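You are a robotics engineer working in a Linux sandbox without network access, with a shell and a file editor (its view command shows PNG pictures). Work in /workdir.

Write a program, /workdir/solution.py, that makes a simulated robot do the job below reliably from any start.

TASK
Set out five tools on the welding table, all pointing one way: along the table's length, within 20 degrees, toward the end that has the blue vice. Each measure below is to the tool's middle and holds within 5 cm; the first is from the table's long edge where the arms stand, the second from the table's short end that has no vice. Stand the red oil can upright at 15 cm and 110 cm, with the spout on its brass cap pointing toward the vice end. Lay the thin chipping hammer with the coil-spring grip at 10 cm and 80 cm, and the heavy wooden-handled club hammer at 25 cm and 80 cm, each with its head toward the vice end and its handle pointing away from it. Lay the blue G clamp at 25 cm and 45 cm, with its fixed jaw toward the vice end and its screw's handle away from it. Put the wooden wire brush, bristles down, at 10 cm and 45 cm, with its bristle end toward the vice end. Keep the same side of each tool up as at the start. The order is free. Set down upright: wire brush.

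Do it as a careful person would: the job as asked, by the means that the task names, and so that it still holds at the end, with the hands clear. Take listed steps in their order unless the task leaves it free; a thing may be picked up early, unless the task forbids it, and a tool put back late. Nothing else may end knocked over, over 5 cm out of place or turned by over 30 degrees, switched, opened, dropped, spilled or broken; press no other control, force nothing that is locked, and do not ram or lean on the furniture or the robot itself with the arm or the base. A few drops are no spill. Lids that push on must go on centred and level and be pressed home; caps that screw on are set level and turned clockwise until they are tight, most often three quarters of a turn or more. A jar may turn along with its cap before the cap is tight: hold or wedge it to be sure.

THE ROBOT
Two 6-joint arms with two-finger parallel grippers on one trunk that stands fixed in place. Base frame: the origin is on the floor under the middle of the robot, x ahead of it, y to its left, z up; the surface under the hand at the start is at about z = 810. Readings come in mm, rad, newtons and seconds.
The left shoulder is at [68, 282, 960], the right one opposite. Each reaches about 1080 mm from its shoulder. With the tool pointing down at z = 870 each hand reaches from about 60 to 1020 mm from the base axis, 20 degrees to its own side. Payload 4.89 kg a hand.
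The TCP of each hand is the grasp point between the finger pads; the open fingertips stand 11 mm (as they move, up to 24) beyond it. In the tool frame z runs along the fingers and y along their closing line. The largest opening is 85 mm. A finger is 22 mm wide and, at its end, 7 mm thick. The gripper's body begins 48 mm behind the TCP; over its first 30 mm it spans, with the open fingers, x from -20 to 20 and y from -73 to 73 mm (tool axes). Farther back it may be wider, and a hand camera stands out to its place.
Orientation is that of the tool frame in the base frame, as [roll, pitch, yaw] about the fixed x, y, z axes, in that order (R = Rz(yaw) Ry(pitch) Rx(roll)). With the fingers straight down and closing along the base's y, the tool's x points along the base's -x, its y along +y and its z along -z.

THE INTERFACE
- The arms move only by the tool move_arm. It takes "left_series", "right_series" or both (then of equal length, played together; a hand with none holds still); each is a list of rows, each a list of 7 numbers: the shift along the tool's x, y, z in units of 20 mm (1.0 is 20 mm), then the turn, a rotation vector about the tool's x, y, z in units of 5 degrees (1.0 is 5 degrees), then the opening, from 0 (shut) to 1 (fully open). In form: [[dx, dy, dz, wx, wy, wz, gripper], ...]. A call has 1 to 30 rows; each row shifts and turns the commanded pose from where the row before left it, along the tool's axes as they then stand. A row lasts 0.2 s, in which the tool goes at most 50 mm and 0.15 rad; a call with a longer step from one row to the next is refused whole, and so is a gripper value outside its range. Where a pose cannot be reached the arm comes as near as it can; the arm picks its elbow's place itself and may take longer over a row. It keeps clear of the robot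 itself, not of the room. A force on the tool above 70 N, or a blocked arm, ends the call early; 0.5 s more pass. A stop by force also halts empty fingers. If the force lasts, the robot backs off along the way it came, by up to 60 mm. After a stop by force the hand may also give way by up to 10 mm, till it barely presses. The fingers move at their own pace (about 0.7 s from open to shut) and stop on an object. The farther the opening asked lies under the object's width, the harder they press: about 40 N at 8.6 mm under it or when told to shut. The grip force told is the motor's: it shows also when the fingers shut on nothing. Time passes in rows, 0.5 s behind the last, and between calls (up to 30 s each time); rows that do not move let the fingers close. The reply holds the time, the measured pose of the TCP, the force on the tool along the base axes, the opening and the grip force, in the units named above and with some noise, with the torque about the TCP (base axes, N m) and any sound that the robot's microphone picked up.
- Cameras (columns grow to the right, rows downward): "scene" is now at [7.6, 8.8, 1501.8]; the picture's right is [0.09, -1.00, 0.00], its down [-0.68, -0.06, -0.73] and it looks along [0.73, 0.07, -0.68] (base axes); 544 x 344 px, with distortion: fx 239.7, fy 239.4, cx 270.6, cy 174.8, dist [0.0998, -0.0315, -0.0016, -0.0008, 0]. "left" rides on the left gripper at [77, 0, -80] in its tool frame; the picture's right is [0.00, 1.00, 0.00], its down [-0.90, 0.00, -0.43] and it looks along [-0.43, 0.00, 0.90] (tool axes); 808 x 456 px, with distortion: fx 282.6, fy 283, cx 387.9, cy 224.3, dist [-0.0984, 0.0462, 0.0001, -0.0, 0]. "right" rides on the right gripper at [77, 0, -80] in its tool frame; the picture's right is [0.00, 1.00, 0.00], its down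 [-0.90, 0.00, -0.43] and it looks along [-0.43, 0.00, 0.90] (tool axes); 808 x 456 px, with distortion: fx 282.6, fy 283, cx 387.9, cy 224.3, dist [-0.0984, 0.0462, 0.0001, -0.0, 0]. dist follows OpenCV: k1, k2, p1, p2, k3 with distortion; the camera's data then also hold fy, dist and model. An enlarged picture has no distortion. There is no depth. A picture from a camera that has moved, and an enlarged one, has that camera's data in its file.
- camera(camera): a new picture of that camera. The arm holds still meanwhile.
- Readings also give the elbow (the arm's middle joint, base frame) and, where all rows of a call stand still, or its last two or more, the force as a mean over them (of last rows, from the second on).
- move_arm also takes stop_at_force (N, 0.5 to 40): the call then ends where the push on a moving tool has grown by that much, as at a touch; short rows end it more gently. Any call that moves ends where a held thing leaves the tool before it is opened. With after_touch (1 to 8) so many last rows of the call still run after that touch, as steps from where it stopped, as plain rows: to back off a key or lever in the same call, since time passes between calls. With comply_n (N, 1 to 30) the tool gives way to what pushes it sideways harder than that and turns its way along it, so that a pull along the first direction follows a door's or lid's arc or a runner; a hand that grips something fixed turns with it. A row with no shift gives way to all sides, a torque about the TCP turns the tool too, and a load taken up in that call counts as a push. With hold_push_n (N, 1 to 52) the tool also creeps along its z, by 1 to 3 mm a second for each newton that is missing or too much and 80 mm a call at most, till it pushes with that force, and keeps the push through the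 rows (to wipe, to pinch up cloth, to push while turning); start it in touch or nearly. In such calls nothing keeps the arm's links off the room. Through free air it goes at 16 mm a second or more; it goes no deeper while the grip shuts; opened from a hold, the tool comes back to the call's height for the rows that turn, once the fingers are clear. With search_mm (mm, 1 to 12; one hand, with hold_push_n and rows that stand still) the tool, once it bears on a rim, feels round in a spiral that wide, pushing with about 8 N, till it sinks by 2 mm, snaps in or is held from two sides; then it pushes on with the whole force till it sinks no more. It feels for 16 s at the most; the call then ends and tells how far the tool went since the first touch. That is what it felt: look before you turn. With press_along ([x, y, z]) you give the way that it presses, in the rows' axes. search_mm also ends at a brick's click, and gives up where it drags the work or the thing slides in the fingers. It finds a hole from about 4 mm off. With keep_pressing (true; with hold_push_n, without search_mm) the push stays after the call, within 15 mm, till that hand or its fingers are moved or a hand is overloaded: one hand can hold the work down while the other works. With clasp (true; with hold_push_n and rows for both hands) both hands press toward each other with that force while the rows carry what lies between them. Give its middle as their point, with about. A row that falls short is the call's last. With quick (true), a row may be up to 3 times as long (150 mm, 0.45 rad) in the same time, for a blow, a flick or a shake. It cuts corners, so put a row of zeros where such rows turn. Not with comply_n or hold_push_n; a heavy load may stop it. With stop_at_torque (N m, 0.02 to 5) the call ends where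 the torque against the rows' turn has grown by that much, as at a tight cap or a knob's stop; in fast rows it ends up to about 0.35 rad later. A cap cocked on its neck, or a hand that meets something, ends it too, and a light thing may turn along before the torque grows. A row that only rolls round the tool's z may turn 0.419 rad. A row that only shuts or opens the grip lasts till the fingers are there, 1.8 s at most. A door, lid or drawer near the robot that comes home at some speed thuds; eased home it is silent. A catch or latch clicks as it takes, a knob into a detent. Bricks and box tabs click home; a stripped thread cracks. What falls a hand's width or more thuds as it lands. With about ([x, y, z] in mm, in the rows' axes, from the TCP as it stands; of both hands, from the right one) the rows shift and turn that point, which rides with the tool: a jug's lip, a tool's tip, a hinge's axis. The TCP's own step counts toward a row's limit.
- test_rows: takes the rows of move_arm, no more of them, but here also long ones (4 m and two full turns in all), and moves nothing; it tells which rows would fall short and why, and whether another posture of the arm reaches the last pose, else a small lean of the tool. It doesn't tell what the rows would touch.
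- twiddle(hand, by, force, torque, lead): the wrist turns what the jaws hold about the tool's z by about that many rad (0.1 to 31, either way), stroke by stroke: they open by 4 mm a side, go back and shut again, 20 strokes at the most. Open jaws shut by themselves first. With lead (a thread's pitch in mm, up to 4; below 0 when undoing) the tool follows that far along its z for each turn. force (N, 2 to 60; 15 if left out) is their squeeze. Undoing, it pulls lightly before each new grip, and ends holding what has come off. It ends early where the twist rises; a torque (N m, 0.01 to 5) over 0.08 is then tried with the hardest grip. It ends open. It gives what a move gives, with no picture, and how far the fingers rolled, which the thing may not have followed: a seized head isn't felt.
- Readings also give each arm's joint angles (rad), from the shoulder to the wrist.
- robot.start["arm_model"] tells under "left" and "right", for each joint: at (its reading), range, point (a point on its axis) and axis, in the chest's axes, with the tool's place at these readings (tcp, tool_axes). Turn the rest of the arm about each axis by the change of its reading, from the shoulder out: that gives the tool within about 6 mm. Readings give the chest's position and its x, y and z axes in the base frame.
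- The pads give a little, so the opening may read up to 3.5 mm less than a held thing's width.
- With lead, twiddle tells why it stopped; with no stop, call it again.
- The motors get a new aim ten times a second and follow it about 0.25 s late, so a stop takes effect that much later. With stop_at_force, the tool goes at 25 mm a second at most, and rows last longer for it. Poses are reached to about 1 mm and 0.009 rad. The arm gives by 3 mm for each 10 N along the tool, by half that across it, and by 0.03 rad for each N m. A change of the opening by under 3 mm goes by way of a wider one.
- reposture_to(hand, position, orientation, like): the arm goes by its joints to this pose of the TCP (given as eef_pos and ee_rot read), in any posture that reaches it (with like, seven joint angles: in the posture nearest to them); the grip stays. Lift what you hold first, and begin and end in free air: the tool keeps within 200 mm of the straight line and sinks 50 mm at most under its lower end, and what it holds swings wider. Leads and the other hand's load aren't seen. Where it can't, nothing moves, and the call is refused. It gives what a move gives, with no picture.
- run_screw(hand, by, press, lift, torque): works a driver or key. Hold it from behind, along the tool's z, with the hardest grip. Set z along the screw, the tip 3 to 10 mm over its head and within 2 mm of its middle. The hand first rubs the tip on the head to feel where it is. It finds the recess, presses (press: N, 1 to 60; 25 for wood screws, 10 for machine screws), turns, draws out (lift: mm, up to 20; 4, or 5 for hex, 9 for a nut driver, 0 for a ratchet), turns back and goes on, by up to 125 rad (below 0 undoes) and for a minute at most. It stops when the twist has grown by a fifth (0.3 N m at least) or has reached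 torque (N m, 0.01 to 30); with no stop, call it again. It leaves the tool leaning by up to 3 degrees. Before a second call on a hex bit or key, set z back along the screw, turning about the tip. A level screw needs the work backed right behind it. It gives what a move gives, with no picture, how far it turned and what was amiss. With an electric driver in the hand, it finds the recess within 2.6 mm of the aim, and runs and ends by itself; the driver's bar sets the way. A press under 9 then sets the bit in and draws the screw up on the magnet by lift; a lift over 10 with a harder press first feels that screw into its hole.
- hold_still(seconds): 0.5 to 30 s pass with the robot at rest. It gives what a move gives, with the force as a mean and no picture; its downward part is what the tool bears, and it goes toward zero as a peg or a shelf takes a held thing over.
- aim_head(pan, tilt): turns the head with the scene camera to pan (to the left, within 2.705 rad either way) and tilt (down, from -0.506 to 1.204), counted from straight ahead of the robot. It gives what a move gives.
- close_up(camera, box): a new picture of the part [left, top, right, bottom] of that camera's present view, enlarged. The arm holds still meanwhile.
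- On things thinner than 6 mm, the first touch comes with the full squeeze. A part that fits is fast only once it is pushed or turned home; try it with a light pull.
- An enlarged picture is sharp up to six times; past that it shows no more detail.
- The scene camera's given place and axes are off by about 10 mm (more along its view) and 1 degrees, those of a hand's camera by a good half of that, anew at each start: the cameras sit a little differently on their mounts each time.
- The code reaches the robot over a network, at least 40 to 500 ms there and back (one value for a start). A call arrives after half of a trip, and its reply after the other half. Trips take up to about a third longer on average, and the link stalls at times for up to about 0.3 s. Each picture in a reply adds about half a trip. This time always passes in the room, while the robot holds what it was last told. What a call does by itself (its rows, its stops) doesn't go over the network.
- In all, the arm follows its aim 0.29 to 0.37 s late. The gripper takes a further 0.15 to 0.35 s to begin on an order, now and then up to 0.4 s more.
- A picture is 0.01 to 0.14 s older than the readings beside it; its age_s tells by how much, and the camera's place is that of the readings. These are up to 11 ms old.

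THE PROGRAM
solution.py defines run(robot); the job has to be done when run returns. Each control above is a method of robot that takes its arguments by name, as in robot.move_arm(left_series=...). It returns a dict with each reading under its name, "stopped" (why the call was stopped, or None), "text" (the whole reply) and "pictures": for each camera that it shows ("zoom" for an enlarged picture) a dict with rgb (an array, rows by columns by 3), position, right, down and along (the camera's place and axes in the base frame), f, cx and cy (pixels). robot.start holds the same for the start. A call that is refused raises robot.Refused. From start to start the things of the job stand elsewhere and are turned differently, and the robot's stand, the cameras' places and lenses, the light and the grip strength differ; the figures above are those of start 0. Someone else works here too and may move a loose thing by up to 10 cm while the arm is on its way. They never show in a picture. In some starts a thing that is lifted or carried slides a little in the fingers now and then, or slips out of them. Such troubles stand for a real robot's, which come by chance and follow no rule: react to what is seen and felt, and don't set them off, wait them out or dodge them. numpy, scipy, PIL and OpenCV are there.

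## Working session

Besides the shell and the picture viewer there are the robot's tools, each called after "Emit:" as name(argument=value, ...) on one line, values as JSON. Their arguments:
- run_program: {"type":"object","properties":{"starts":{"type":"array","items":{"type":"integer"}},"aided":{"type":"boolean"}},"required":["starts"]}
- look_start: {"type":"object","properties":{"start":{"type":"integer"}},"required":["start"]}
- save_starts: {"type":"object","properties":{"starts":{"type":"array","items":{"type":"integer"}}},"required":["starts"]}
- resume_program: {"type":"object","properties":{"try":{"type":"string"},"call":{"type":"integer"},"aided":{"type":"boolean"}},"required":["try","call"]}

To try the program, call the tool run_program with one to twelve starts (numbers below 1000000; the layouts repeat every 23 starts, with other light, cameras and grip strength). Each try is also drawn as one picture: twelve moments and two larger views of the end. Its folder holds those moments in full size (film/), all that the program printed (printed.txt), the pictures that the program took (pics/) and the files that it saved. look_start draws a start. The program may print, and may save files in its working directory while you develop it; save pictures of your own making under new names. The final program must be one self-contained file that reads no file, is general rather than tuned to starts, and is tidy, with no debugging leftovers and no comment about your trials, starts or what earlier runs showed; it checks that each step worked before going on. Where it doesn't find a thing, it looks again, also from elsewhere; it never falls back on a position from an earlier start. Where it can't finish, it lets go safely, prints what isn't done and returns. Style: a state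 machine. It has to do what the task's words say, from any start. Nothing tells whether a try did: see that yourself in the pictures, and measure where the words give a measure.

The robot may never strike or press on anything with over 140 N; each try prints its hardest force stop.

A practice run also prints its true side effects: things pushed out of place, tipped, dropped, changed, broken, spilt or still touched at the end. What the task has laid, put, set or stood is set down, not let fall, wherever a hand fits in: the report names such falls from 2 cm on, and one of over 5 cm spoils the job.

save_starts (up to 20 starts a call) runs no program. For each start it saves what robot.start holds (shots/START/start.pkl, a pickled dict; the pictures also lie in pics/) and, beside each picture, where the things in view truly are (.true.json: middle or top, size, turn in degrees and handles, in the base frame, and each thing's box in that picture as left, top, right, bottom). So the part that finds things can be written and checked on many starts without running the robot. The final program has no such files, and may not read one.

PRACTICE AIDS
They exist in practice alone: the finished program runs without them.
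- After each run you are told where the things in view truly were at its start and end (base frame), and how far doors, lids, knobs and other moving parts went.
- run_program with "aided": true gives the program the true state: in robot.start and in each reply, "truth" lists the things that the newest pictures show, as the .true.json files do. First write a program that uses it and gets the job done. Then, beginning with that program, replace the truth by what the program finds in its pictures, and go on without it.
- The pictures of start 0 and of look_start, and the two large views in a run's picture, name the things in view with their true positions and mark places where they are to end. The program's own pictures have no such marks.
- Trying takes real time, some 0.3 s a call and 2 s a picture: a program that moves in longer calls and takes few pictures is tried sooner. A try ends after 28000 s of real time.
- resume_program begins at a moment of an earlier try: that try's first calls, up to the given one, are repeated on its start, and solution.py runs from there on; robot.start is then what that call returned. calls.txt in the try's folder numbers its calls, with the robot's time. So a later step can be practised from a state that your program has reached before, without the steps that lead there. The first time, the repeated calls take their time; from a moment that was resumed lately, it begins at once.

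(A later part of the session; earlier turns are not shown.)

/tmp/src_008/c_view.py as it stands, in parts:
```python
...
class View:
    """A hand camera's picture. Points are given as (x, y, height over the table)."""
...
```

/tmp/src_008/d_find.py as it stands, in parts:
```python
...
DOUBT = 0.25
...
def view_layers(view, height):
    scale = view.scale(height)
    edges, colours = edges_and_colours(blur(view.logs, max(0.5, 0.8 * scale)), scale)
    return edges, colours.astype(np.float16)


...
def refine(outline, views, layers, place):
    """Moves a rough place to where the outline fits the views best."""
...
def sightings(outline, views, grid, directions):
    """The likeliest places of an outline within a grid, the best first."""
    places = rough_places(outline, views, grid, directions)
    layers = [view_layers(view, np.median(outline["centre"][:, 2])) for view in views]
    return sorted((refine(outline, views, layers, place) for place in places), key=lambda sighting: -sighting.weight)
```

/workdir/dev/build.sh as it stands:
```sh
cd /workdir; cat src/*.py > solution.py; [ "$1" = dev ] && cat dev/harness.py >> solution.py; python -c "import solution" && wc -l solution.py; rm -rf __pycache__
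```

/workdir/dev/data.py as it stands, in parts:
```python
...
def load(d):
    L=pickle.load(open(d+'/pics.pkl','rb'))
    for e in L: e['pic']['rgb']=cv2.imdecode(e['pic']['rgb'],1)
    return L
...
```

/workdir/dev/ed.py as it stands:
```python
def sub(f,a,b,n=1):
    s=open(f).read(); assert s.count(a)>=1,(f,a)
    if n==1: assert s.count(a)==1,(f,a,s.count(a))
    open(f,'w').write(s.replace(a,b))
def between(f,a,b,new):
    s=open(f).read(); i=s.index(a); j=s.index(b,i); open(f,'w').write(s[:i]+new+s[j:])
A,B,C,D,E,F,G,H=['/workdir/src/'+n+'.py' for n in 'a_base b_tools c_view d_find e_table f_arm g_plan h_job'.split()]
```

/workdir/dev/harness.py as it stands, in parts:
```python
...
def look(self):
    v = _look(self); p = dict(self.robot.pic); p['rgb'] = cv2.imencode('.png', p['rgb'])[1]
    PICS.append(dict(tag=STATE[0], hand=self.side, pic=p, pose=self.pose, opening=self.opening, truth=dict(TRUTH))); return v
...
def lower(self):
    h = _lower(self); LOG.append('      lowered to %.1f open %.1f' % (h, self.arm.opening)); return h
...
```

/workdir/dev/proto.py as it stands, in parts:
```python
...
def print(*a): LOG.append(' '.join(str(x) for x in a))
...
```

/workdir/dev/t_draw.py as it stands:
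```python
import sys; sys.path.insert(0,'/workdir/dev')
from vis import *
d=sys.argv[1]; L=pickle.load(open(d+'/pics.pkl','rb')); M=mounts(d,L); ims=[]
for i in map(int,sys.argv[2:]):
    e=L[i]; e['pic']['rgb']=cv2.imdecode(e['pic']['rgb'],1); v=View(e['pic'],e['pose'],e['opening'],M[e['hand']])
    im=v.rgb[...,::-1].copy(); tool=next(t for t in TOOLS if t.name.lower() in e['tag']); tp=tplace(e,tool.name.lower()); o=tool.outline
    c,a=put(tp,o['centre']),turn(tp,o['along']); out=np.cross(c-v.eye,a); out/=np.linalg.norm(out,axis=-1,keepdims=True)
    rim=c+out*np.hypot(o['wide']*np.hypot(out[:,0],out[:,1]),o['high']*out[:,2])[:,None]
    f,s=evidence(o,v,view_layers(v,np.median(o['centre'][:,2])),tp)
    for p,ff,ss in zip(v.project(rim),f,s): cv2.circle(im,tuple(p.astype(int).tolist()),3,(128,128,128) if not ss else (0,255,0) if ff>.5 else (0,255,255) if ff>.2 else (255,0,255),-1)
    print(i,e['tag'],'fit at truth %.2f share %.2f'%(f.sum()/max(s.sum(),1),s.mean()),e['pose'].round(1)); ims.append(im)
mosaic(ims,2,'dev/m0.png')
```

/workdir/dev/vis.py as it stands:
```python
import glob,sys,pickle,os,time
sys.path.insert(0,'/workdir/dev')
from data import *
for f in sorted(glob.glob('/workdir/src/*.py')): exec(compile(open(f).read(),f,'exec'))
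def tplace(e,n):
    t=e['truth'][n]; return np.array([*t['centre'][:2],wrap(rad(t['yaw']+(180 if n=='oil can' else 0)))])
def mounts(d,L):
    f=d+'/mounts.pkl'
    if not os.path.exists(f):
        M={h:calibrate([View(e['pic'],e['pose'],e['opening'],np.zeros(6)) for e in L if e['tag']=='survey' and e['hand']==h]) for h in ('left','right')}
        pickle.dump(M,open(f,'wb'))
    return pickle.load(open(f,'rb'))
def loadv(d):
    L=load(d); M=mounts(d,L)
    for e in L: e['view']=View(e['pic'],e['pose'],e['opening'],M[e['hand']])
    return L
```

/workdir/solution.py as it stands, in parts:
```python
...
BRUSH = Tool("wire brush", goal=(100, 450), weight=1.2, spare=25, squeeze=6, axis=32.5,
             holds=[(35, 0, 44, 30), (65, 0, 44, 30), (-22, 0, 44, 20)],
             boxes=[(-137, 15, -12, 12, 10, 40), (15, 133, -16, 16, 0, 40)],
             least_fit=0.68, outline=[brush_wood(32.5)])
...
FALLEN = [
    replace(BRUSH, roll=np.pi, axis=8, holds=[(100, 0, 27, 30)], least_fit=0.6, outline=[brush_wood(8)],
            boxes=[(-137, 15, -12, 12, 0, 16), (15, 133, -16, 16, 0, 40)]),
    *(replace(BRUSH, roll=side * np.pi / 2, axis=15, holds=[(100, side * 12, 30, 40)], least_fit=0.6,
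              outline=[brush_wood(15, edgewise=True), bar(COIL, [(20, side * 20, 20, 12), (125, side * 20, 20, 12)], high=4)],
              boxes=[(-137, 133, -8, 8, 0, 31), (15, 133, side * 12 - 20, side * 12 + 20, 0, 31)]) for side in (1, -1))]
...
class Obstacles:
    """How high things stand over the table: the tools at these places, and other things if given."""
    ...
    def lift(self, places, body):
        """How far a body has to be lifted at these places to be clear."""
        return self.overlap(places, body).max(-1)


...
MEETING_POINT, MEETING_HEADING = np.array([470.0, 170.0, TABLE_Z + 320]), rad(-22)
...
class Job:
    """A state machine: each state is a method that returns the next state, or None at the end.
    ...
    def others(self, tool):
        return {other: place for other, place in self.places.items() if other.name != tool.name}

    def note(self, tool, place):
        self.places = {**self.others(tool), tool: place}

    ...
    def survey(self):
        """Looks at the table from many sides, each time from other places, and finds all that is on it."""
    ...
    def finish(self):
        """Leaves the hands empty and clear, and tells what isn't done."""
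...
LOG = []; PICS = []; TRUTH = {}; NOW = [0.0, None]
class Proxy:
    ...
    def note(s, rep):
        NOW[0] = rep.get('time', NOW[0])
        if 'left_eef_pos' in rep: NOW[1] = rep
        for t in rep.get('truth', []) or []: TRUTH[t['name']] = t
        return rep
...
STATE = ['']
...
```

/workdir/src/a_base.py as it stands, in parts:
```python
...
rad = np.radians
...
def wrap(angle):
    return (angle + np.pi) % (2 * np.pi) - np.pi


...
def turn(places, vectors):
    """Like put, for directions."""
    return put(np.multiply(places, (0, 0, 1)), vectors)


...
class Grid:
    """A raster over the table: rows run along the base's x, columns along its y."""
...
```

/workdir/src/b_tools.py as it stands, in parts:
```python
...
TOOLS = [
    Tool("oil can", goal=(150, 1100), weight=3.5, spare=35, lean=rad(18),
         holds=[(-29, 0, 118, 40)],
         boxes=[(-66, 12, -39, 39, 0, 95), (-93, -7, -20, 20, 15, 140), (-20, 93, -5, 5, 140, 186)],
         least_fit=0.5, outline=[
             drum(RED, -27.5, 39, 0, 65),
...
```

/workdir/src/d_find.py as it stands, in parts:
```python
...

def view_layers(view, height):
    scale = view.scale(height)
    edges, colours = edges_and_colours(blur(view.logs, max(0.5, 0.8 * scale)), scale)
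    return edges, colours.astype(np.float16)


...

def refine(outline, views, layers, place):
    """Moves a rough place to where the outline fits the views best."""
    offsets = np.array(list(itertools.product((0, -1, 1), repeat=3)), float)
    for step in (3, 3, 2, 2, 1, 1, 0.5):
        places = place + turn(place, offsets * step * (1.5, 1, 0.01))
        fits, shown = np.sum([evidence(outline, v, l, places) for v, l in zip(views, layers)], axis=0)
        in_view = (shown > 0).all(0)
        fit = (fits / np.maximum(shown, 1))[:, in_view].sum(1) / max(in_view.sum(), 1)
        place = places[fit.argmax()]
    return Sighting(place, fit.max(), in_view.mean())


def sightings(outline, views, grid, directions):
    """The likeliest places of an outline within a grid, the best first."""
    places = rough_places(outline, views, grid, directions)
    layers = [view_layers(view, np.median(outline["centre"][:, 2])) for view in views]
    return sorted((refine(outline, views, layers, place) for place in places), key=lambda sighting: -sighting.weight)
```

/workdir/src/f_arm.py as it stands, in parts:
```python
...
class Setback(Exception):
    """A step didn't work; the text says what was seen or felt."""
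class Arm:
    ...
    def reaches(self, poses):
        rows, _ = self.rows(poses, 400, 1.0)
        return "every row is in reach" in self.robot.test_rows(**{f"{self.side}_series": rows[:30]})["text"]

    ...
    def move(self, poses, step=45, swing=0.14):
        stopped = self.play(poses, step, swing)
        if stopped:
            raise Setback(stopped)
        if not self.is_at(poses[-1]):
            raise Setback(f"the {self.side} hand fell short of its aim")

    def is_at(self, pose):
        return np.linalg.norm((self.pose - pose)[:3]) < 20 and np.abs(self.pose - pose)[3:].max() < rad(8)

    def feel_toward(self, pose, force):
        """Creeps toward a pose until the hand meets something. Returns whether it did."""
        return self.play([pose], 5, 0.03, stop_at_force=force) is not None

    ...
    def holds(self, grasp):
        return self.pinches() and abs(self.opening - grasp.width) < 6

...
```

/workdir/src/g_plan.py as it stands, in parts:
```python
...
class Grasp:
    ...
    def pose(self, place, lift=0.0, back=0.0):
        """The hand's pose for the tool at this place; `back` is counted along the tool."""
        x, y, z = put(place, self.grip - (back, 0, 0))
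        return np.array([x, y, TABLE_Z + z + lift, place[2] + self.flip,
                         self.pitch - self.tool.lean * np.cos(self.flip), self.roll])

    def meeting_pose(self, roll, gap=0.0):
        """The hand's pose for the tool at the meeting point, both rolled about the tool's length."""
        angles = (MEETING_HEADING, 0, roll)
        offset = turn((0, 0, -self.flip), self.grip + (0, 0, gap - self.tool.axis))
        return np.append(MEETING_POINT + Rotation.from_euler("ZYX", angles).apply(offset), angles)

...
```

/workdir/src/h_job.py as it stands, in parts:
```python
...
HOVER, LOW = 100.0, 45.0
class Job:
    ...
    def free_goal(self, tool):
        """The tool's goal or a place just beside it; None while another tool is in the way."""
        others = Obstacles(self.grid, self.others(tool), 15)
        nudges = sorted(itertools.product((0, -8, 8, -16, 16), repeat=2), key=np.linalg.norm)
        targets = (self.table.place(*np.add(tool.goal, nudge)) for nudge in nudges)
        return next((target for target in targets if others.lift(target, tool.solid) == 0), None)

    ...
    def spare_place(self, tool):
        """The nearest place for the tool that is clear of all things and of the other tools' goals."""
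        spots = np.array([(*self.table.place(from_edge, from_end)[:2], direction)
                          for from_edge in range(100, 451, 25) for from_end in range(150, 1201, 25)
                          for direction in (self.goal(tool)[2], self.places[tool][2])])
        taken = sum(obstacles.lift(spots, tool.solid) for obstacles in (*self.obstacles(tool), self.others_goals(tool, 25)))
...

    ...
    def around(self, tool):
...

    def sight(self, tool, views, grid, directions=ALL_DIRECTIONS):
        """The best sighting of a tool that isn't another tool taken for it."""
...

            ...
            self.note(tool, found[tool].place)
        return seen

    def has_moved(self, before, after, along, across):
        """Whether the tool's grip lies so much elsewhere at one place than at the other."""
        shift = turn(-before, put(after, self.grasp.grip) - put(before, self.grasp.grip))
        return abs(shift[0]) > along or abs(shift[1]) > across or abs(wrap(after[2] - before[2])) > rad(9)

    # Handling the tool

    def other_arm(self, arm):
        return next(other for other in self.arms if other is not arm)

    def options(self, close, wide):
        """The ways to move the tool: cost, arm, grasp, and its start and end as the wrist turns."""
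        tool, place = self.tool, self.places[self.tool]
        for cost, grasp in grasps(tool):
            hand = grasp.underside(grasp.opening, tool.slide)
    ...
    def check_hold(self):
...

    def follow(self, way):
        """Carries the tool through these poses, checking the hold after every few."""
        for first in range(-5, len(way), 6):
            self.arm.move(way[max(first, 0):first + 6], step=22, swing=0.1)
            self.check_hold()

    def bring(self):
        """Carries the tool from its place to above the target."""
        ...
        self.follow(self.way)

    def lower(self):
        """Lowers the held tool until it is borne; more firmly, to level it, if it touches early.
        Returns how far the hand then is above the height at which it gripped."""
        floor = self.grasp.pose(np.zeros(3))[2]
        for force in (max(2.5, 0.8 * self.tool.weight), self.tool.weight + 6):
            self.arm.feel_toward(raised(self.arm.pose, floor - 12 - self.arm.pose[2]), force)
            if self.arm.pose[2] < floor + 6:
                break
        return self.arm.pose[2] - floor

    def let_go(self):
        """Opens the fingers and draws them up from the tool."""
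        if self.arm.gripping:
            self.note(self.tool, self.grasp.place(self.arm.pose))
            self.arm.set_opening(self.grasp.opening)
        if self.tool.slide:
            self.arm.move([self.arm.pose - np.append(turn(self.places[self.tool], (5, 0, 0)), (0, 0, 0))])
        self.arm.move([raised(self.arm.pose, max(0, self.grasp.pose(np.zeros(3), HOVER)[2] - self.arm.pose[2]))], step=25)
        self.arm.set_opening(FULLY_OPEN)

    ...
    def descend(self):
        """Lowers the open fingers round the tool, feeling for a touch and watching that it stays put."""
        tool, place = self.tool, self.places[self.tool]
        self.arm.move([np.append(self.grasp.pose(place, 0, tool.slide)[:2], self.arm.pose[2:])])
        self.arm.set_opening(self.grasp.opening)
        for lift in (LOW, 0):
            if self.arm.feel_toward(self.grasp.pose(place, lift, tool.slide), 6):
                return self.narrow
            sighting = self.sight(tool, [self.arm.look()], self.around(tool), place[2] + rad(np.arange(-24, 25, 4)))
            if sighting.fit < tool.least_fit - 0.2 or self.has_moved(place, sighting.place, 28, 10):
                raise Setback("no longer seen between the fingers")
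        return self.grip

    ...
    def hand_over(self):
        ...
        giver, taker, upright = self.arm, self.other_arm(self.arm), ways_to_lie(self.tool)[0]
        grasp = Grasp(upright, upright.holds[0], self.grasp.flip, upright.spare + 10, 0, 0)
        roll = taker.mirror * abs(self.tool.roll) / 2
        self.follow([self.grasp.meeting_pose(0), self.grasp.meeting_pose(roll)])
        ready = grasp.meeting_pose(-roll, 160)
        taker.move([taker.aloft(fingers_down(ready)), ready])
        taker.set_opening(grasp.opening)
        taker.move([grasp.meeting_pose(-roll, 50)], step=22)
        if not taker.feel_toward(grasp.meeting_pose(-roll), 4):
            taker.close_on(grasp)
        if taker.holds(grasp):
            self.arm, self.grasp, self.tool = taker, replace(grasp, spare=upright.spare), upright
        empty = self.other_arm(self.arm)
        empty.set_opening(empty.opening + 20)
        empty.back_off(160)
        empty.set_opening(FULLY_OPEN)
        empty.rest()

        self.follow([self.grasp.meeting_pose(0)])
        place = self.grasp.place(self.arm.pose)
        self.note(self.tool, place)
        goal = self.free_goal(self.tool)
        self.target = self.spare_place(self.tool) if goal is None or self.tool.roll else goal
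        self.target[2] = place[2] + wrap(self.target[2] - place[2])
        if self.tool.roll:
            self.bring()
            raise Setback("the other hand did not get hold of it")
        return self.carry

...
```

```bash
cd /workdir && cat dev/data.py && cat > dev/t_desc.py <<'EOF'
import sys; sys.path.insert(0,'/workdir/dev')
from vis import *
rows=[]
for d in sorted(glob.glob('/workdir/runs/00[789]_*')+glob.glob('/workdir/runs/01[01]_*')):
    if not os.path.exists(d+'/pics.pkl') or not os.path.exists(d+'/mounts.pkl'): continue
    L=pickle.load(open(d+'/pics.pkl','rb')); M=pickle.load(open(d+'/mounts.pkl','rb')); last=None; n=0
    for i,e in enumerate(L):
        if e['tag'].startswith('approach'): last=e
        if not e['tag'].startswith('descend'): continue
        n+=1
        if n>24: break
        tool=next(t for t in TOOLS if t.name.lower() in e['tag']); name=tool.name.lower()
        if name not in last['truth'] or last['truth'][name].get('tilt',0)>20: continue
        p=dict(e['pic']); p['rgb']=cv2.imdecode(p['rgb'],1); v=View(p,e['pose'],e['opening'],M[e['hand']])
        ex=tplace(last,name); tp=tplace(e,name)
        lay=[view_layers(v,np.median(tool.outline['centre'][:,2]))]
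        s0=refine(tool.outline,[v],lay,ex)
        grid=Grid(ex[:2]+np.array([(-240,-240),(240,240)]),2.5)
        s1=sightings(tool.outline,[v],grid,ex[2]+rad(np.arange(-24,25,4)))[0]
        rel=lambda p: np.round(np.append(turn(-ex,p-ex)[:2],wrap(p[2]-ex[2])*57.3)).astype(int).tolist()
        rows.append(dict(d=d[-11:],i=i,name=name,z=e['pose'][2]-810-tool.holds[0][2],flip=abs(wrap(e['pose'][3]-ex[2]))>1.5,true=rel(tp),f0=s0.fit,sh0=s0.share,p0=rel(s0.place),f1=s1.fit,sh1=s1.share,p1=rel(s1.place)))
pickle.dump(rows,open('/tmp/desc.pkl','wb'))
EOF
time python dev/t_desc.py && cat > /tmp/s.py <<'EOF'
import pickle,numpy as np
R=pickle.load(open('/tmp/desc.pkl','rb'))
def show(r): return '%s #%d %s z%.0f flip%d true%s | here %.2f/%.2f %s | best %.2f/%.2f %s'%(r['d'],r['i'],r['name'][:5],r['z'],r['flip'],r['true'],r['f0'],r['sh0'],r['p0'],r['f1'],r['sh1'],r['p1'])
still=[r for r in R if np.hypot(*r['true'][:2])<8]; moved=[r for r in R if r not in still]
for n in sorted({r['name'] for r in R}):
  for low in (0,1):
    for flip in (0,1):
      S=[r for r in still if r['name']==n and (r['z']<20)==low and r['flip']==flip]
      if S: print(n,'final' if low else 'low','flip',flip,len(S),'fit min %.2f med %.2f'%(min(r['f0'] for r in S),np.median([r['f0'] for r in S])),'share %.2f'%np.median([r['sh0'] for r in S]))
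print('still but odd'); 
for r in still:
    if np.hypot(*r['p1'][:2])>12 or abs(r['p1'][2])>6: print('  ',show(r))
print('moved')
for r in moved: print('  ',show(r))
EOF
python /tmp/s.py
```

```text
import pickle,glob,cv2,numpy as np
def load(d):
    L=pickle.load(open(d+'/pics.pkl','rb'))
    for e in L: e['pic']['rgb']=cv2.imdecode(e['pic']['rgb'],1)
    return L
RUNS=sorted(glob.glob('/workdir/runs/00[45]_*'),key=lambda d:int(d.split('start')[1]))
def mosaic(ims,cols,path,size=None):
    if size: ims=[cv2.resize(i,size,interpolation=cv2.INTER_AREA) for i in ims]
    ims=list(ims)
    while len(ims)%cols: ims.append(np.zeros_like(ims[0]))
    cv2.imwrite(path,np.vstack([np.hstack(ims[i:i+cols]) for i in range(0,len(ims),cols)]))
chipping hammer low flip 0 19 fit min 0.59 med 0.69 share 0.61
chipping hammer low flip 1 19 fit min 0.52 med 0.67 share 0.84
chipping hammer final flip 0 19 fit min 0.54 med 0.56 share 0.57
chipping hammer final flip 1 19 fit min 0.49 med 0.53 share 0.68
club hammer low flip 0 14 fit min 0.75 med 0.83 share 0.57
club hammer low flip 1 4 fit min 0.70 med 0.72 share 0.93
club hammer final flip 0 14 fit min 0.70 med 0.79 share 0.52
club hammer final flip 1 4 fit min 0.55 med 0.57 share 0.69
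g clamp low flip 0 8 fit min 0.72 med 0.74 share 0.94
g clamp low flip 1 11 fit min 0.84 med 0.86 share 0.65
g clamp final flip 0 8 fit min 0.70 med 0.75 share 0.79
g clamp final flip 1 11 fit min 0.72 med 0.78 share 0.61
oil can low flip 0 14 fit min 0.53 med 0.58 share 0.96
oil can low flip 1 13 fit min 0.56 med 0.65 share 0.91
oil can final flip 0 14 fit min 0.43 med 0.46 share 0.61
oil can final flip 1 13 fit min 0.44 med 0.52 share 0.81
wire brush low flip 0 16 fit min 0.90 med 0.93 share 0.72
wire brush low flip 1 18 fit min 0.90 med 0.93 share 1.00
wire brush final flip 0 9 fit min 0.81 med 0.88 share 0.66
wire brush final flip 1 13 fit min 0.80 med 0.89 share 0.72
still but odd
   007_start11 #21 chipp z45 flip0 true[0, 0, 0] | here 0.59/0.73 [-3, 1, 1] | best 0.66/0.62 [-22, 1, 1]
   007_start14 #21 chipp z44 flip0 true[0, 0, 0] | here 0.61/0.73 [-2, 1, 1] | best 0.74/0.61 [-21, 1, 1]
   /007_start8 #25 chipp z44 flip0 true[0, 0, 0] | here 0.63/0.72 [-4, 0, -1] | best 0.70/0.62 [-23, 1, 1]
   008_start13 #21 chipp z45 flip0 true[0, 0, 0] | here 0.60/0.73 [-2, 2, 1] | best 0.65/0.66 [-20, 2, 1]
   008_start14 #21 chipp z45 flip0 true[0, 0, 0] | here 0.59/0.73 [-2, 0, 1] | best 0.67/0.62 [-20, 1, 1]
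   008_start16 #21 chipp z45 flip0 true[0, 0, 0] | here 0.65/0.73 [-1, 0, 0] | best 0.73/0.61 [-22, 0, 0]
   008_start16 #22 chipp z0 flip0 true[0, 0, 0] | here 0.59/0.57 [-2, -1, 1] | best 0.63/0.55 [13, 0, 0]
   /008_start6 #21 chipp z47 flip0 true[0, 0, 0] | here 0.59/0.77 [0, 1, 0] | best 0.72/0.64 [-21, 1, 0]
   010_start13 #81 chipp z44 flip0 true[0, 0, 0] | here 0.70/0.59 [-5, 0, 0] | best 0.76/0.52 [-21, 0, 0]
   011_start13 #22 chipp z46 flip0 true[0, 0, 0] | here 0.63/0.73 [-2, 1, -1] | best 0.71/0.61 [-23, 0, 0]
moved
   007_start12 #21 chipp z46 flip1 true[20, -78, 6] | here 0.06/0.93 [-4, -3, 2] | best 0.75/0.49 [15, -77, 6]
   007_start19 #29 club  z45 flip0 true[-21, -38, -5] | here 0.05/0.55 [-5, -1, -3] | best 0.67/0.57 [-21, -38, -4]
   /007_start4 #29 club  z45 flip0 true[-12, -47, -7] | here 0.07/0.60 [-4, -8, -7] | best 0.60/0.49 [-10, -47, -7]
real	2m17.137s
user	2m9.556s
sys	0m7.368s
```

```bash
cd /workdir && cp -r src /tmp/src_011 && cat > /tmp/e.py <<'EOF'
import sys; sys.path.insert(0,'/workdir/dev')
from ed import *
sub(F,'''            raise Setback(stopped)
        if not self.is_at(poses[-1]):
            raise Setback(f"the {self.side} hand fell short of its aim")
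''','''            raise Setback(stopped)
''')
sub(H,'''            self.arm.move(way[max(first, 0):first + 6], step=22, swing=0.1)
            self.check_hold()
''','''            stretch = way[max(first, 0):first + 6]
            self.arm.move(stretch, step=22, swing=0.1)
            self.check_hold()
            if not self.arm.is_at(stretch[-1]):
                raise Setback("the hand fell short of its aim")
''')
between(D,'def refine(outline','    offsets =','''def refine(outline, views, layers, place):
    """Moves a rough place to where the outline fits the views best."""
''')
sub(D,'''def view_layers(view, height):
    scale = view.scale(height)
''','''def view_layers(view, outline):
    scale = view.scale(np.median(outline["centre"][:, 2]))
''')
sub(D,'''view_layers(view, np.median(outline["centre"][:, 2])) for view in views]''','''view_layers(view, outline) for view in views]''')
sub(H,'''    # Handling the tool
''','''    def still_there(self):
        """Whether a new picture shows the tool where the fingers expect it, and nowhere else clearly better."""
        tool, place, view = self.tool, self.places[self.tool], self.arm.look()
        here = refine(tool.outline, [view], [view_layers(view, tool.outline)], place)
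        best = self.sight(tool, [view], self.around(tool), place[2] + rad(np.arange(-24, 25, 4)))
        return here.fit > DOUBT and not (best.weight > here.weight + 0.1 and self.has_moved(place, best.place, 28, 10))

    # Handling the tool
''')
between(H,'''            sighting = self.sight(tool, [self.arm.look()]''','''                raise Setback("no longer seen''','''            if not self.still_there():
''')
between(H,'''        floor = self.grasp.pose(np.zeros(3))[2]''','''    def let_go''','''        place = self.grasp.place(self.arm.pose)
        for force in (max(2.5, 0.8 * self.tool.weight), self.tool.weight + 6):
            self.arm.feel_toward(self.grasp.pose(place, -12), force)
            height = self.arm.pose[2] - self.grasp.pose(place)[2]
            if height < 6:
                break
        return height

''')
sub(H,'''        if not taker.feel_toward(grasp.meeting_pose(-roll), 4):
''','''        if not taker.feel_toward(grasp.meeting_pose(-roll), 4) and taker.is_at(grasp.meeting_pose(-roll)):
''')
between(H,'''        goal = self.free_goal(self.tool)
        self.target = self.spare''','''        if self.tool.roll:
            self.bring()''','''        goal = None if self.tool.roll else self.free_goal(self.tool)
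        for self.target in (goal, self.spare_place(self.tool)):
            if self.target is not None:
                self.target[2] = place[2] + wrap(self.target[2] - place[2])
                if self.arm.reaches([self.grasp.pose(self.target, HOVER), self.grasp.pose(self.target)]):
                    break
''')
sub('/workdir/dev/t_draw.py',"view_layers(v,np.median(o['centre'][:,2]))","view_layers(v,o)")
EOF
python /tmp/e.py; sed -n '/def hand_over/,/def set_down/p' src/h_job.py; grep -n "top\|corner" runs/00[78]_*/log.txt | awk '{print $1,$(NF-3),$(NF-2),$(NF-1)}' | head -30
```

```text
    def hand_over(self):
        """Rights a fallen tool: this hand rolls it half of the way, the other takes it and rolls it the rest."""
        giver, taker, upright = self.arm, self.other_arm(self.arm), ways_to_lie(self.tool)[0]
        grasp = Grasp(upright, upright.holds[0], self.grasp.flip, upright.spare + 10, 0, 0)
        roll = taker.mirror * abs(self.tool.roll) / 2
        self.follow([self.grasp.meeting_pose(0), self.grasp.meeting_pose(roll)])
        ready = grasp.meeting_pose(-roll, 160)
        taker.move([taker.aloft(fingers_down(ready)), ready])
        taker.set_opening(grasp.opening)
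        taker.move([grasp.meeting_pose(-roll, 50)], step=22)
        if not taker.feel_toward(grasp.meeting_pose(-roll), 4) and taker.is_at(grasp.meeting_pose(-roll)):
            taker.close_on(grasp)
        if taker.holds(grasp):
            self.arm, self.grasp, self.tool = taker, replace(grasp, spare=upright.spare), upright
        empty = self.other_arm(self.arm)
        empty.set_opening(empty.opening + 20)
        empty.back_off(160)
        empty.set_opening(FULLY_OPEN)
        empty.rest()

        self.follow([self.grasp.meeting_pose(0)])
        place = self.grasp.place(self.arm.pose)
        self.note(self.tool, place)
        goal = None if self.tool.roll else self.free_goal(self.tool)
        for self.target in (goal, self.spare_place(self.tool)):
            if self.target is not None:
                self.target[2] = place[2] + wrap(self.target[2] - place[2])
                if self.arm.reaches([self.grasp.pose(self.target, HOVER), self.grasp.pose(self.target)]):
                    break
        if self.tool.roll:
            self.bring()
            raise Setback("the other hand did not get hold of it")
        return self.carry

    def set_down(self):
runs/007_start1/log.txt:6: corner [382. 767.]
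runs/007_start10/log.txt:6: corner [432. 719.]
runs/007_start11/log.txt:6: corner [428. 717.]
runs/007_start12/log.txt:6: corner [334. 669.]
runs/007_start14/log.txt:6: corner [382. 767.]
runs/007_start17/log.txt:6: corner [434. 720.]
runs/007_start18/log.txt:6: corner [335. 719.]
runs/007_start19/log.txt:6: corner [429. 672.]
runs/007_start4/log.txt:6: corner [382. 769.]
runs/007_start4/log.txt:27: now the measured
runs/007_start8/log.txt:6: corner [384. 671.]
runs/008_start13/log.txt:6: corner [334. 719.]
runs/008_start14/log.txt:6: corner [382. 767.]
runs/008_start15/log.txt:6: corner [384. 669.]
runs/008_start16/log.txt:6: corner [382. 719.]
runs/008_start6/log.txt:6: corner [332. 767.]
runs/008_start6/log.txt:122: corner [332. 767.]
runs/008_start6/log.txt:128: corner [332. 767.]
runs/008_start6/log.txt:134: corner [332. 767.]
runs/008_start9/log.txt:6: corner [332. 669.]
runs/008_start9/log.txt:54: now the measured
```

```bash
cd /workdir && cat > /tmp/e.py <<'EOF'
import sys; sys.path.insert(0,'/workdir/dev')
from ed import *
between(H,'''        goal = None if self.tool.roll else self.free_goal(self.tool)''','''        if self.tool.roll:
            self.bring()''','''        goal = None if self.tool.roll else self.free_goal(self.tool)
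        self.target = self.spare_place(self.tool) if goal is None else goal
        self.target[2] = place[2] + wrap(self.target[2] - place[2])
''')
EOF
python /tmp/e.py
cat > dev/fliptest.py <<'EOF'


# ---- practice script: lays the brush on its back and sides, then lets the job right it
def drive(job, state, until):
    for _ in range(25):
        if not state or state.__name__ in until: break
        try: state = state()
        except Setback as e: state = job.recover
    return state
def brush_of(job): return next(t for t in job.places if t.name == 'wire brush')
def lay(job, k, spot):
    global ways_to_lie
    real, f = ways_to_lie, FALLEN[k]
    src = replace(BRUSH, roll=-f.roll, holds=[(100, 0, 44, 30)], outline=[BRUSH.outline])
    dst = replace(f, roll=0.0, holds=[(35, *f.holds[0][1:])], outline=[f.outline])
    LOG.append('=== lay as %d' % (f.roll * 57.3))
    ways_to_lie = lambda t: [dst] if STATE[0].startswith('hand_over') else real(t)
    job.free_goal = lambda t: job.table.place(*spot[:2])
    for _ in range(3):
        job.note(src, job.places[brush_of(job)]); job.tool, job.target = src, MEETING_POINT; job.tries.clear()
        st = drive(job, job.plan, ('inspect', 'choose', 'relocate'))
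        if st is None or st.__name__ == 'inspect': break
        if st.__name__ == 'relocate': drive(job, st, ('choose',))
        if brush_of(job).roll: break
    ways_to_lie = real; del job.free_goal
    drive(job, job.relocate, ('choose',))
    LOG.append('=== laid: seen as %d, truly %s' % (brush_of(job).roll * 57.3, TRUTH.get('wire brush')))
def right(job):
    for _ in range(3):
        t = brush_of(job)
        if not t.roll: break
        job.tool, job.target = t, MEETING_POINT
        drive(job, job.plan, ('choose',))
    LOG.append('=== righted: %s' % TRUTH.get('wire brush'))
def script(job):
    job.survey()
    for k in KS:
        if BRUSH not in job.places: break
        spot = (110, 470)
        if Obstacles(job.grid, job.others(BRUSH), 25).lift(job.table.place(*spot), BRUSH.solid) > 0:
            cands = [(u, v) for u in (100, 150, 200, 250) for v in range(450, 900, 50)]
            spot = min(cands, key=lambda s: 100 * Obstacles(job.grid, job.others(BRUSH), 30, job.other_things).lift(job.table.place(*s), BRUSH.solid) + np.hypot(s[0] - 110, s[1] - 470))
        lay(job, k, spot); right(job)
        open('log.txt', 'w').write('\n'.join(LOG) + '\n')
    job.finish()
KS = (0, 1, 2)
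Job.run = script
EOF
sh dev/build.sh dev; cat dev/fliptest.py >> solution.py; python -c "import solution"; rm -rf __pycache__
```

```text
1261 solution.py
```

Emit:
run_program(starts=[13,9], aided=true)

```text
start 13: the program crashed; ended at 364 s after 164 calls; force stops 0; side effects: wire brush tipped; picture: runs/012_start13/film.png
truly, at the start (base frame, mm): oil can middle [650.0, -380.0, 903.0], turned 30.0 degrees; welding table top [730.0, -200.0, 810.0], turned -90.0 degrees; chipping hammer middle [625.0, -73.0, 822.0], turned 0.0 degrees; club hammer middle [577.0, 138.0, 830.0], turned 31.0 degrees; g clamp middle [757.0, 581.0, 823.0], turned -162.0 degrees; wire brush middle [747.0, 450.0, 830.0], turned -4.0 degrees; stem beam clamp lever middle [760.0, -213.0, 918.0], turned to 0.0 degrees (shut 0.0, open 60.0); stem beam clamp arm middle [760.0, -275.0, 869.0], turned to 0.0 degrees (shut -2.0, open 82.0); cotton rag middle [480.0, 580.0, 813.0]; clamped stem beam middle [799.0, -290.0, 830.0], turned 0.0 degrees; spattered gas nozzle middle [652.0, -462.0, 827.0], turned -120.0 degrees; spare gas nozzle middle [820.0, 70.0, 836.0], turned -90.0 degrees
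truly, at the end (base frame, mm): oil can middle [650.0, -380.0, 903.0], turned 30.0 degrees; welding table top [730.0, -200.0, 810.0], turned -90.0 degrees; chipping hammer middle [625.0, -73.0, 822.0], turned 0.0 degrees; club hammer middle [577.0, 138.0, 830.0], turned 31.0 degrees; g clamp middle [757.0, 581.0, 823.0], turned -162.0 degrees; wire brush middle [444.0, 270.0, 824.0], turned -90.0 degrees; cotton rag middle [480.0, 580.0, 813.0]
truly, parts that move: stem beam clamp lever turns from 0 (shut) to 60 (open) degrees: 0 at the start, 0 to 0 on the way, 0 at the end; stem beam clamp arm turns from -2 (shut) to 82 (open) degrees: 0 at the start, 0 to 0 on the way, 0 at the end; torch trigger slides from 0 (shut) to 5 (open) mm: -0 at the start, -0 to -0 on the way, -0 at the end; head beam clamp arm turns from -2 (shut) to 82 (open) degrees: 0 at the start, 0 to 0 on the way, 0 at the end; head beam clamp lever turns from 0 (shut) to 60 (open) degrees: 0 at the start, 0 to 0 on the way, 0 at the end; square end beam clamp lever turns from 0 (shut) to 60 (open) degrees: 0 at the start, 0 to 0 on the way, 0 at the end; square end beam clamp arm turns from -2 (shut) to 82 (open) degrees: 0 at the start, 0 to 0 on the way, 0 at the end; earth clamp magnet switch turns from 0 (shut) to 90 (open) degrees: 0 at the start, 0 to 0 on the way, 0 at the end
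[ 0.,  1.,  0.],  4., 10.8, 0),
       ([ 129.        ,   -1.06666667,   15.        ], [ 0.,  1.,  0.],  4., 10.8, 0),
       ([ 129.        ,    1.06666667,   15.        ], [ 0.,  1.,  0.],  4., 10.8, 0),
       ([ 129.        ,    3.2       ,   15.        ], [ 0.,  1.,  0.],  4., 10.8, 0),
       ([  24.77272727,   20.        ,   20.        ], [ 1.,  0.,  0.], 12.,  4. , 5),
       ([  34.31818182,   20.        ,   20.        ], [ 1.,  0.,  0.], 12.,  4. , 5),
       ([  43.86363636,   20.        ,   20.        ], [ 1.,  0.,  0.], 12.,  4. , 5),
       ([  53.40909091,   20.        ,   20.        ], [ 1.,  0.,  0.], 12.,  4. , 5),
       ([  62.95454545,   20.        ,   20.        ], [ 1.,  0.,  0.], 12.,  4. , 5),
       ([  72.5       ,   20.        ,   20.        ], [ 1.,  0.,  0.], 12.,  4. , 5),
       ([  82.04545455,   20.        ,   20.        ], [ 1.,  0.,  0.], 12.,  4. , 5),
       ([  91.59090909,   20.        ,   20.        ], [ 1.,  0.,  0.], 12.,  4. , 5),
       ([ 101.13636364,   20.        ,   20.        ], [ 1.,  0.,  0.], 12.,  4. , 5),
       ([ 110.68181818,   20.        ,   20.        ], [ 1.,  0.,  0.], 12.,  4. , 5),
       ([ 120.22727273,   20.        ,   20.        ], [ 1.,  0.,  0.], 12.,  4. , 5),
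       ([  24.77272727,   20.        ,   20.        ], [-1., -0., -0.], 12.,  4. , 5),
       ([  34.31818182,   20.        ,   20.        ], [-1., -0., -0.], 12.,  4. , 5),
       ([  43.86363636,   20.        ,   20.        ], [-1., -0., -0.], 12.,  4. , 5),
       ([  53.40909091,   20.        ,   20.        ], [-1., -0., -0.], 12.,  4. , 5),
       ([  62.95454545,   20.        ,   20.        ], [-1., -0., -0.], 12.,  4. , 5),
       ([  72.5       ,   20.        ,   20.        ], [-1., -0., -0.], 12.,  4. , 5),
       ([  82.04545455,   20.        ,   20.        ], [-1., -0., -0.], 12.,  4. , 5),
       ([  91.59090909,   20.        ,   20.        ], [-1., -0., -0.], 12.,  4. , 5),
       ([ 101.13636364,   20.        ,   20.        ], [-1., -0., -0.], 12.,  4. , 5),
       ([ 110.68181818,   20.        ,   20.        ], [-1., -0., -0.], 12.,  4. , 5),
       ([ 120.22727273,   20.        ,   20.        ], [-1., -0., -0.], 12.,  4. , 5)],
      dtype=[('centre', '<f8', (3,)), ('along', '<f8', (3,)), ('wide', '<f8'), ('high', '<f8'), ('colour', '<i8')]), least_fit=0.6, boxes=[(-137, 133, -8, 8, 0, 31), (15, 133, -8, 32, 0, 31)], holds=[(35, 12, 30, 40)], weight=1.2, spare=25, squeeze=6, lean=0.0, slide=0.0, roll=0.0, axis=15)

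start 9: the program crashed; ended at 235 s after 104 calls; force stops 0; side effects: wire brush tipped; picture: runs/012_start9/film.png
truly, at the start (base frame, mm): oil can middle [544.0, -356.0, 903.0], turned -178.0 degrees; welding table top [730.0, -250.0, 810.0], turned -90.0 degrees; chipping hammer middle [592.0, -164.0, 822.0], turned -166.0 degrees; club hammer middle [568.0, 46.0, 830.0], turned 170.0 degrees; g clamp middle [693.0, 498.0, 823.0], turned -9.0 degrees; wire brush middle [853.0, 253.0, 830.0], turned 85.0 degrees; stem beam clamp lever middle [760.0, -263.0, 918.0], turned to 0.0 degrees (shut 0.0, open 60.0); stem beam clamp arm middle [760.0, -325.0, 869.0], turned to 0.0 degrees (shut -2.0, open 82.0); spare gas nozzle middle [820.0, 20.0, 836.0], turned -90.0 degrees; clamped stem beam middle [799.0, -340.0, 830.0], turned 0.0 degrees; square end beam middle [920.0, 184.0, 830.0], turned -90.0 degrees; square end beam clamp arm middle [935.0, 110.0, 869.0], turned to 0.0 degrees (shut -2.0, open 82.0); cotton rag middle [480.0, 530.0, 813.0]; spattered gas nozzle middle [652.0, -512.0, 827.0], turned -120.0 degrees
truly, at the end (base frame, mm): oil can middle [544.0, -356.0, 903.0], turned -178.0 degrees; welding table top [730.0, -250.0, 810.0], turned -90.0 degrees; chipping hammer middle [592.0, -164.0, 822.0], turned -166.0 degrees; club hammer middle [568.0, 46.0, 830.0], turned 170.0 degrees; g clamp middle [693.0, 498.0, 823.0], turned -9.0 degrees; wire brush middle [533.0, -34.0, 844.0], turned -89.0 degrees; cotton rag middle [480.0, 530.0, 813.0]; spare gas nozzle middle [820.0, 20.0, 836.0], turned -90.0 degrees; stem beam clamp lever middle [760.0, -263.0, 918.0], turned to 0.0 degrees (shut 0.0, open 60.0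)
truly, parts that move: stem beam clamp lever turns from 0 (shut) to 60 (open) degrees: 0 at the start, 0 to 0 on the way, 0 at the end; stem beam clamp arm turns from -2 (shut) to 82 (open) degrees: 0 at the start, 0 to 0 on the way, 0 at the end; square end beam clamp arm turns from -2 (shut) to 82 (open) degrees: 0 at the start, 0 to 0 on the way, 0 at the end; torch trigger slides from 0 (shut) to 5 (open) mm: -0 at the start, -0 to -0 on the way, -0 at the end; square end beam clamp lever turns from 0 (shut) to 60 (open) degrees: 0 at the start, 0 to 0 on the way, 0 at the end; head beam clamp lever turns from 0 (shut) to 60 (open) degrees: 0 at the start, 0 to 0 on the way, 0 at the end; head beam clamp arm turns from -2 (shut) to 82 (open) degrees: 0 at the start, 0 to 0 on the way, 0 at the end; earth clamp magnet switch turns from 0 (shut) to 90 (open) degrees: 0 at the start, 0 to 0 on the way, 0 at the end
  9.91054422, 8. , 0),
       ([  -6.82142857,    0.        ,   32.5       ], [-1., -0., -0.], 11.13571429, 8. , 0),
       ([   2.82142857,    0.        ,   32.5       ], [-1., -0., -0.], 13.06428571, 8. , 0),
       ([  12.46428571,    0.        ,   32.5       ], [-1., -0., -0.], 14.76428571, 8. , 0),
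       ([  22.10714286,    0.        ,   32.5       ], [-1., -0., -0.], 15.5       , 8. , 0),
       ([  31.75      ,    0.        ,   32.5       ], [-1., -0., -0.], 15.5       , 8. , 0),
       ([  41.39285714,    0.        ,   32.5       ], [-1., -0., -0.], 15.5       , 8. , 0),
       ([  51.03571429,    0.        ,   32.5       ], [-1., -0., -0.], 15.5       , 8. , 0),
       ([  60.67857143,    0.        ,   32.5       ], [-1., -0., -0.], 15.5       , 8. , 0),
       ([  70.32142857,    0.        ,   32.5       ], [-1., -0., -0.], 15.5       , 8. , 0),
       ([  79.96428571,    0.        ,   32.5       ], [-1., -0., -0.], 15.5       , 8. , 0),
       ([  89.60714286,    0.        ,   32.5       ], [-1., -0., -0.], 15.5       , 8. , 0),
       ([  99.25      ,    0.        ,   32.5       ], [-1., -0., -0.], 15.5       , 8. , 0),
       ([ 108.89285714,    0.        ,   32.5       ], [-1., -0., -0.], 15.5       , 8. , 0),
       ([ 118.53571429,    0.        ,   32.5       ], [-1., -0., -0.], 14.51785714, 8. , 0),
       ([ 128.17857143,    0.        ,   32.5       ], [-1., -0., -0.], 11.76785714, 8. , 0),
       ([-133.        ,    3.6       ,   32.5       ], [ 0., -1.,  0.],  4.        , 7.2, 0),
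       ([-133.        ,    1.2       ,   32.5       ], [ 0., -1.,  0.],  4.        , 7.2, 0),
       ([-133.        ,   -1.2       ,   32.5       ], [ 0., -1.,  0.],  4.        , 7.2, 0),
       ([-133.        ,   -3.6       ,   32.5       ], [ 0., -1.,  0.],  4.        , 7.2, 0),
       ([ 129.        ,   -4.        ,   32.5       ], [ 0.,  1.,  0.],  4.        , 7.2, 0),
       ([ 129.        ,   -1.33333333,   32.5       ], [ 0.,  1.,  0.],  4.        , 7.2, 0),
       ([ 129.        ,    1.33333333,   32.5       ], [ 0.,  1.,  0.],  4.        , 7.2, 0),
       ([ 129.        ,    4.        ,   32.5       ], [ 0.,  1.,  0.],  4.        , 7.2, 0)],
      dtype=[('centre', '<f8', (3,)), ('along', '<f8', (3,)), ('wide', '<f8'), ('high', '<f8'), ('colour', '<i8')]), least_fit=0.68, boxes=[(-137, 15, -12, 12, 10, 40), (15, 133, -16, 16, 0, 40)], holds=[(100, 0, 44, 30)], weight=1.2, spare=25, squeeze=6, lean=0.0, slide=0.0, roll=-1.5707963267948966, axis=32.5)
```

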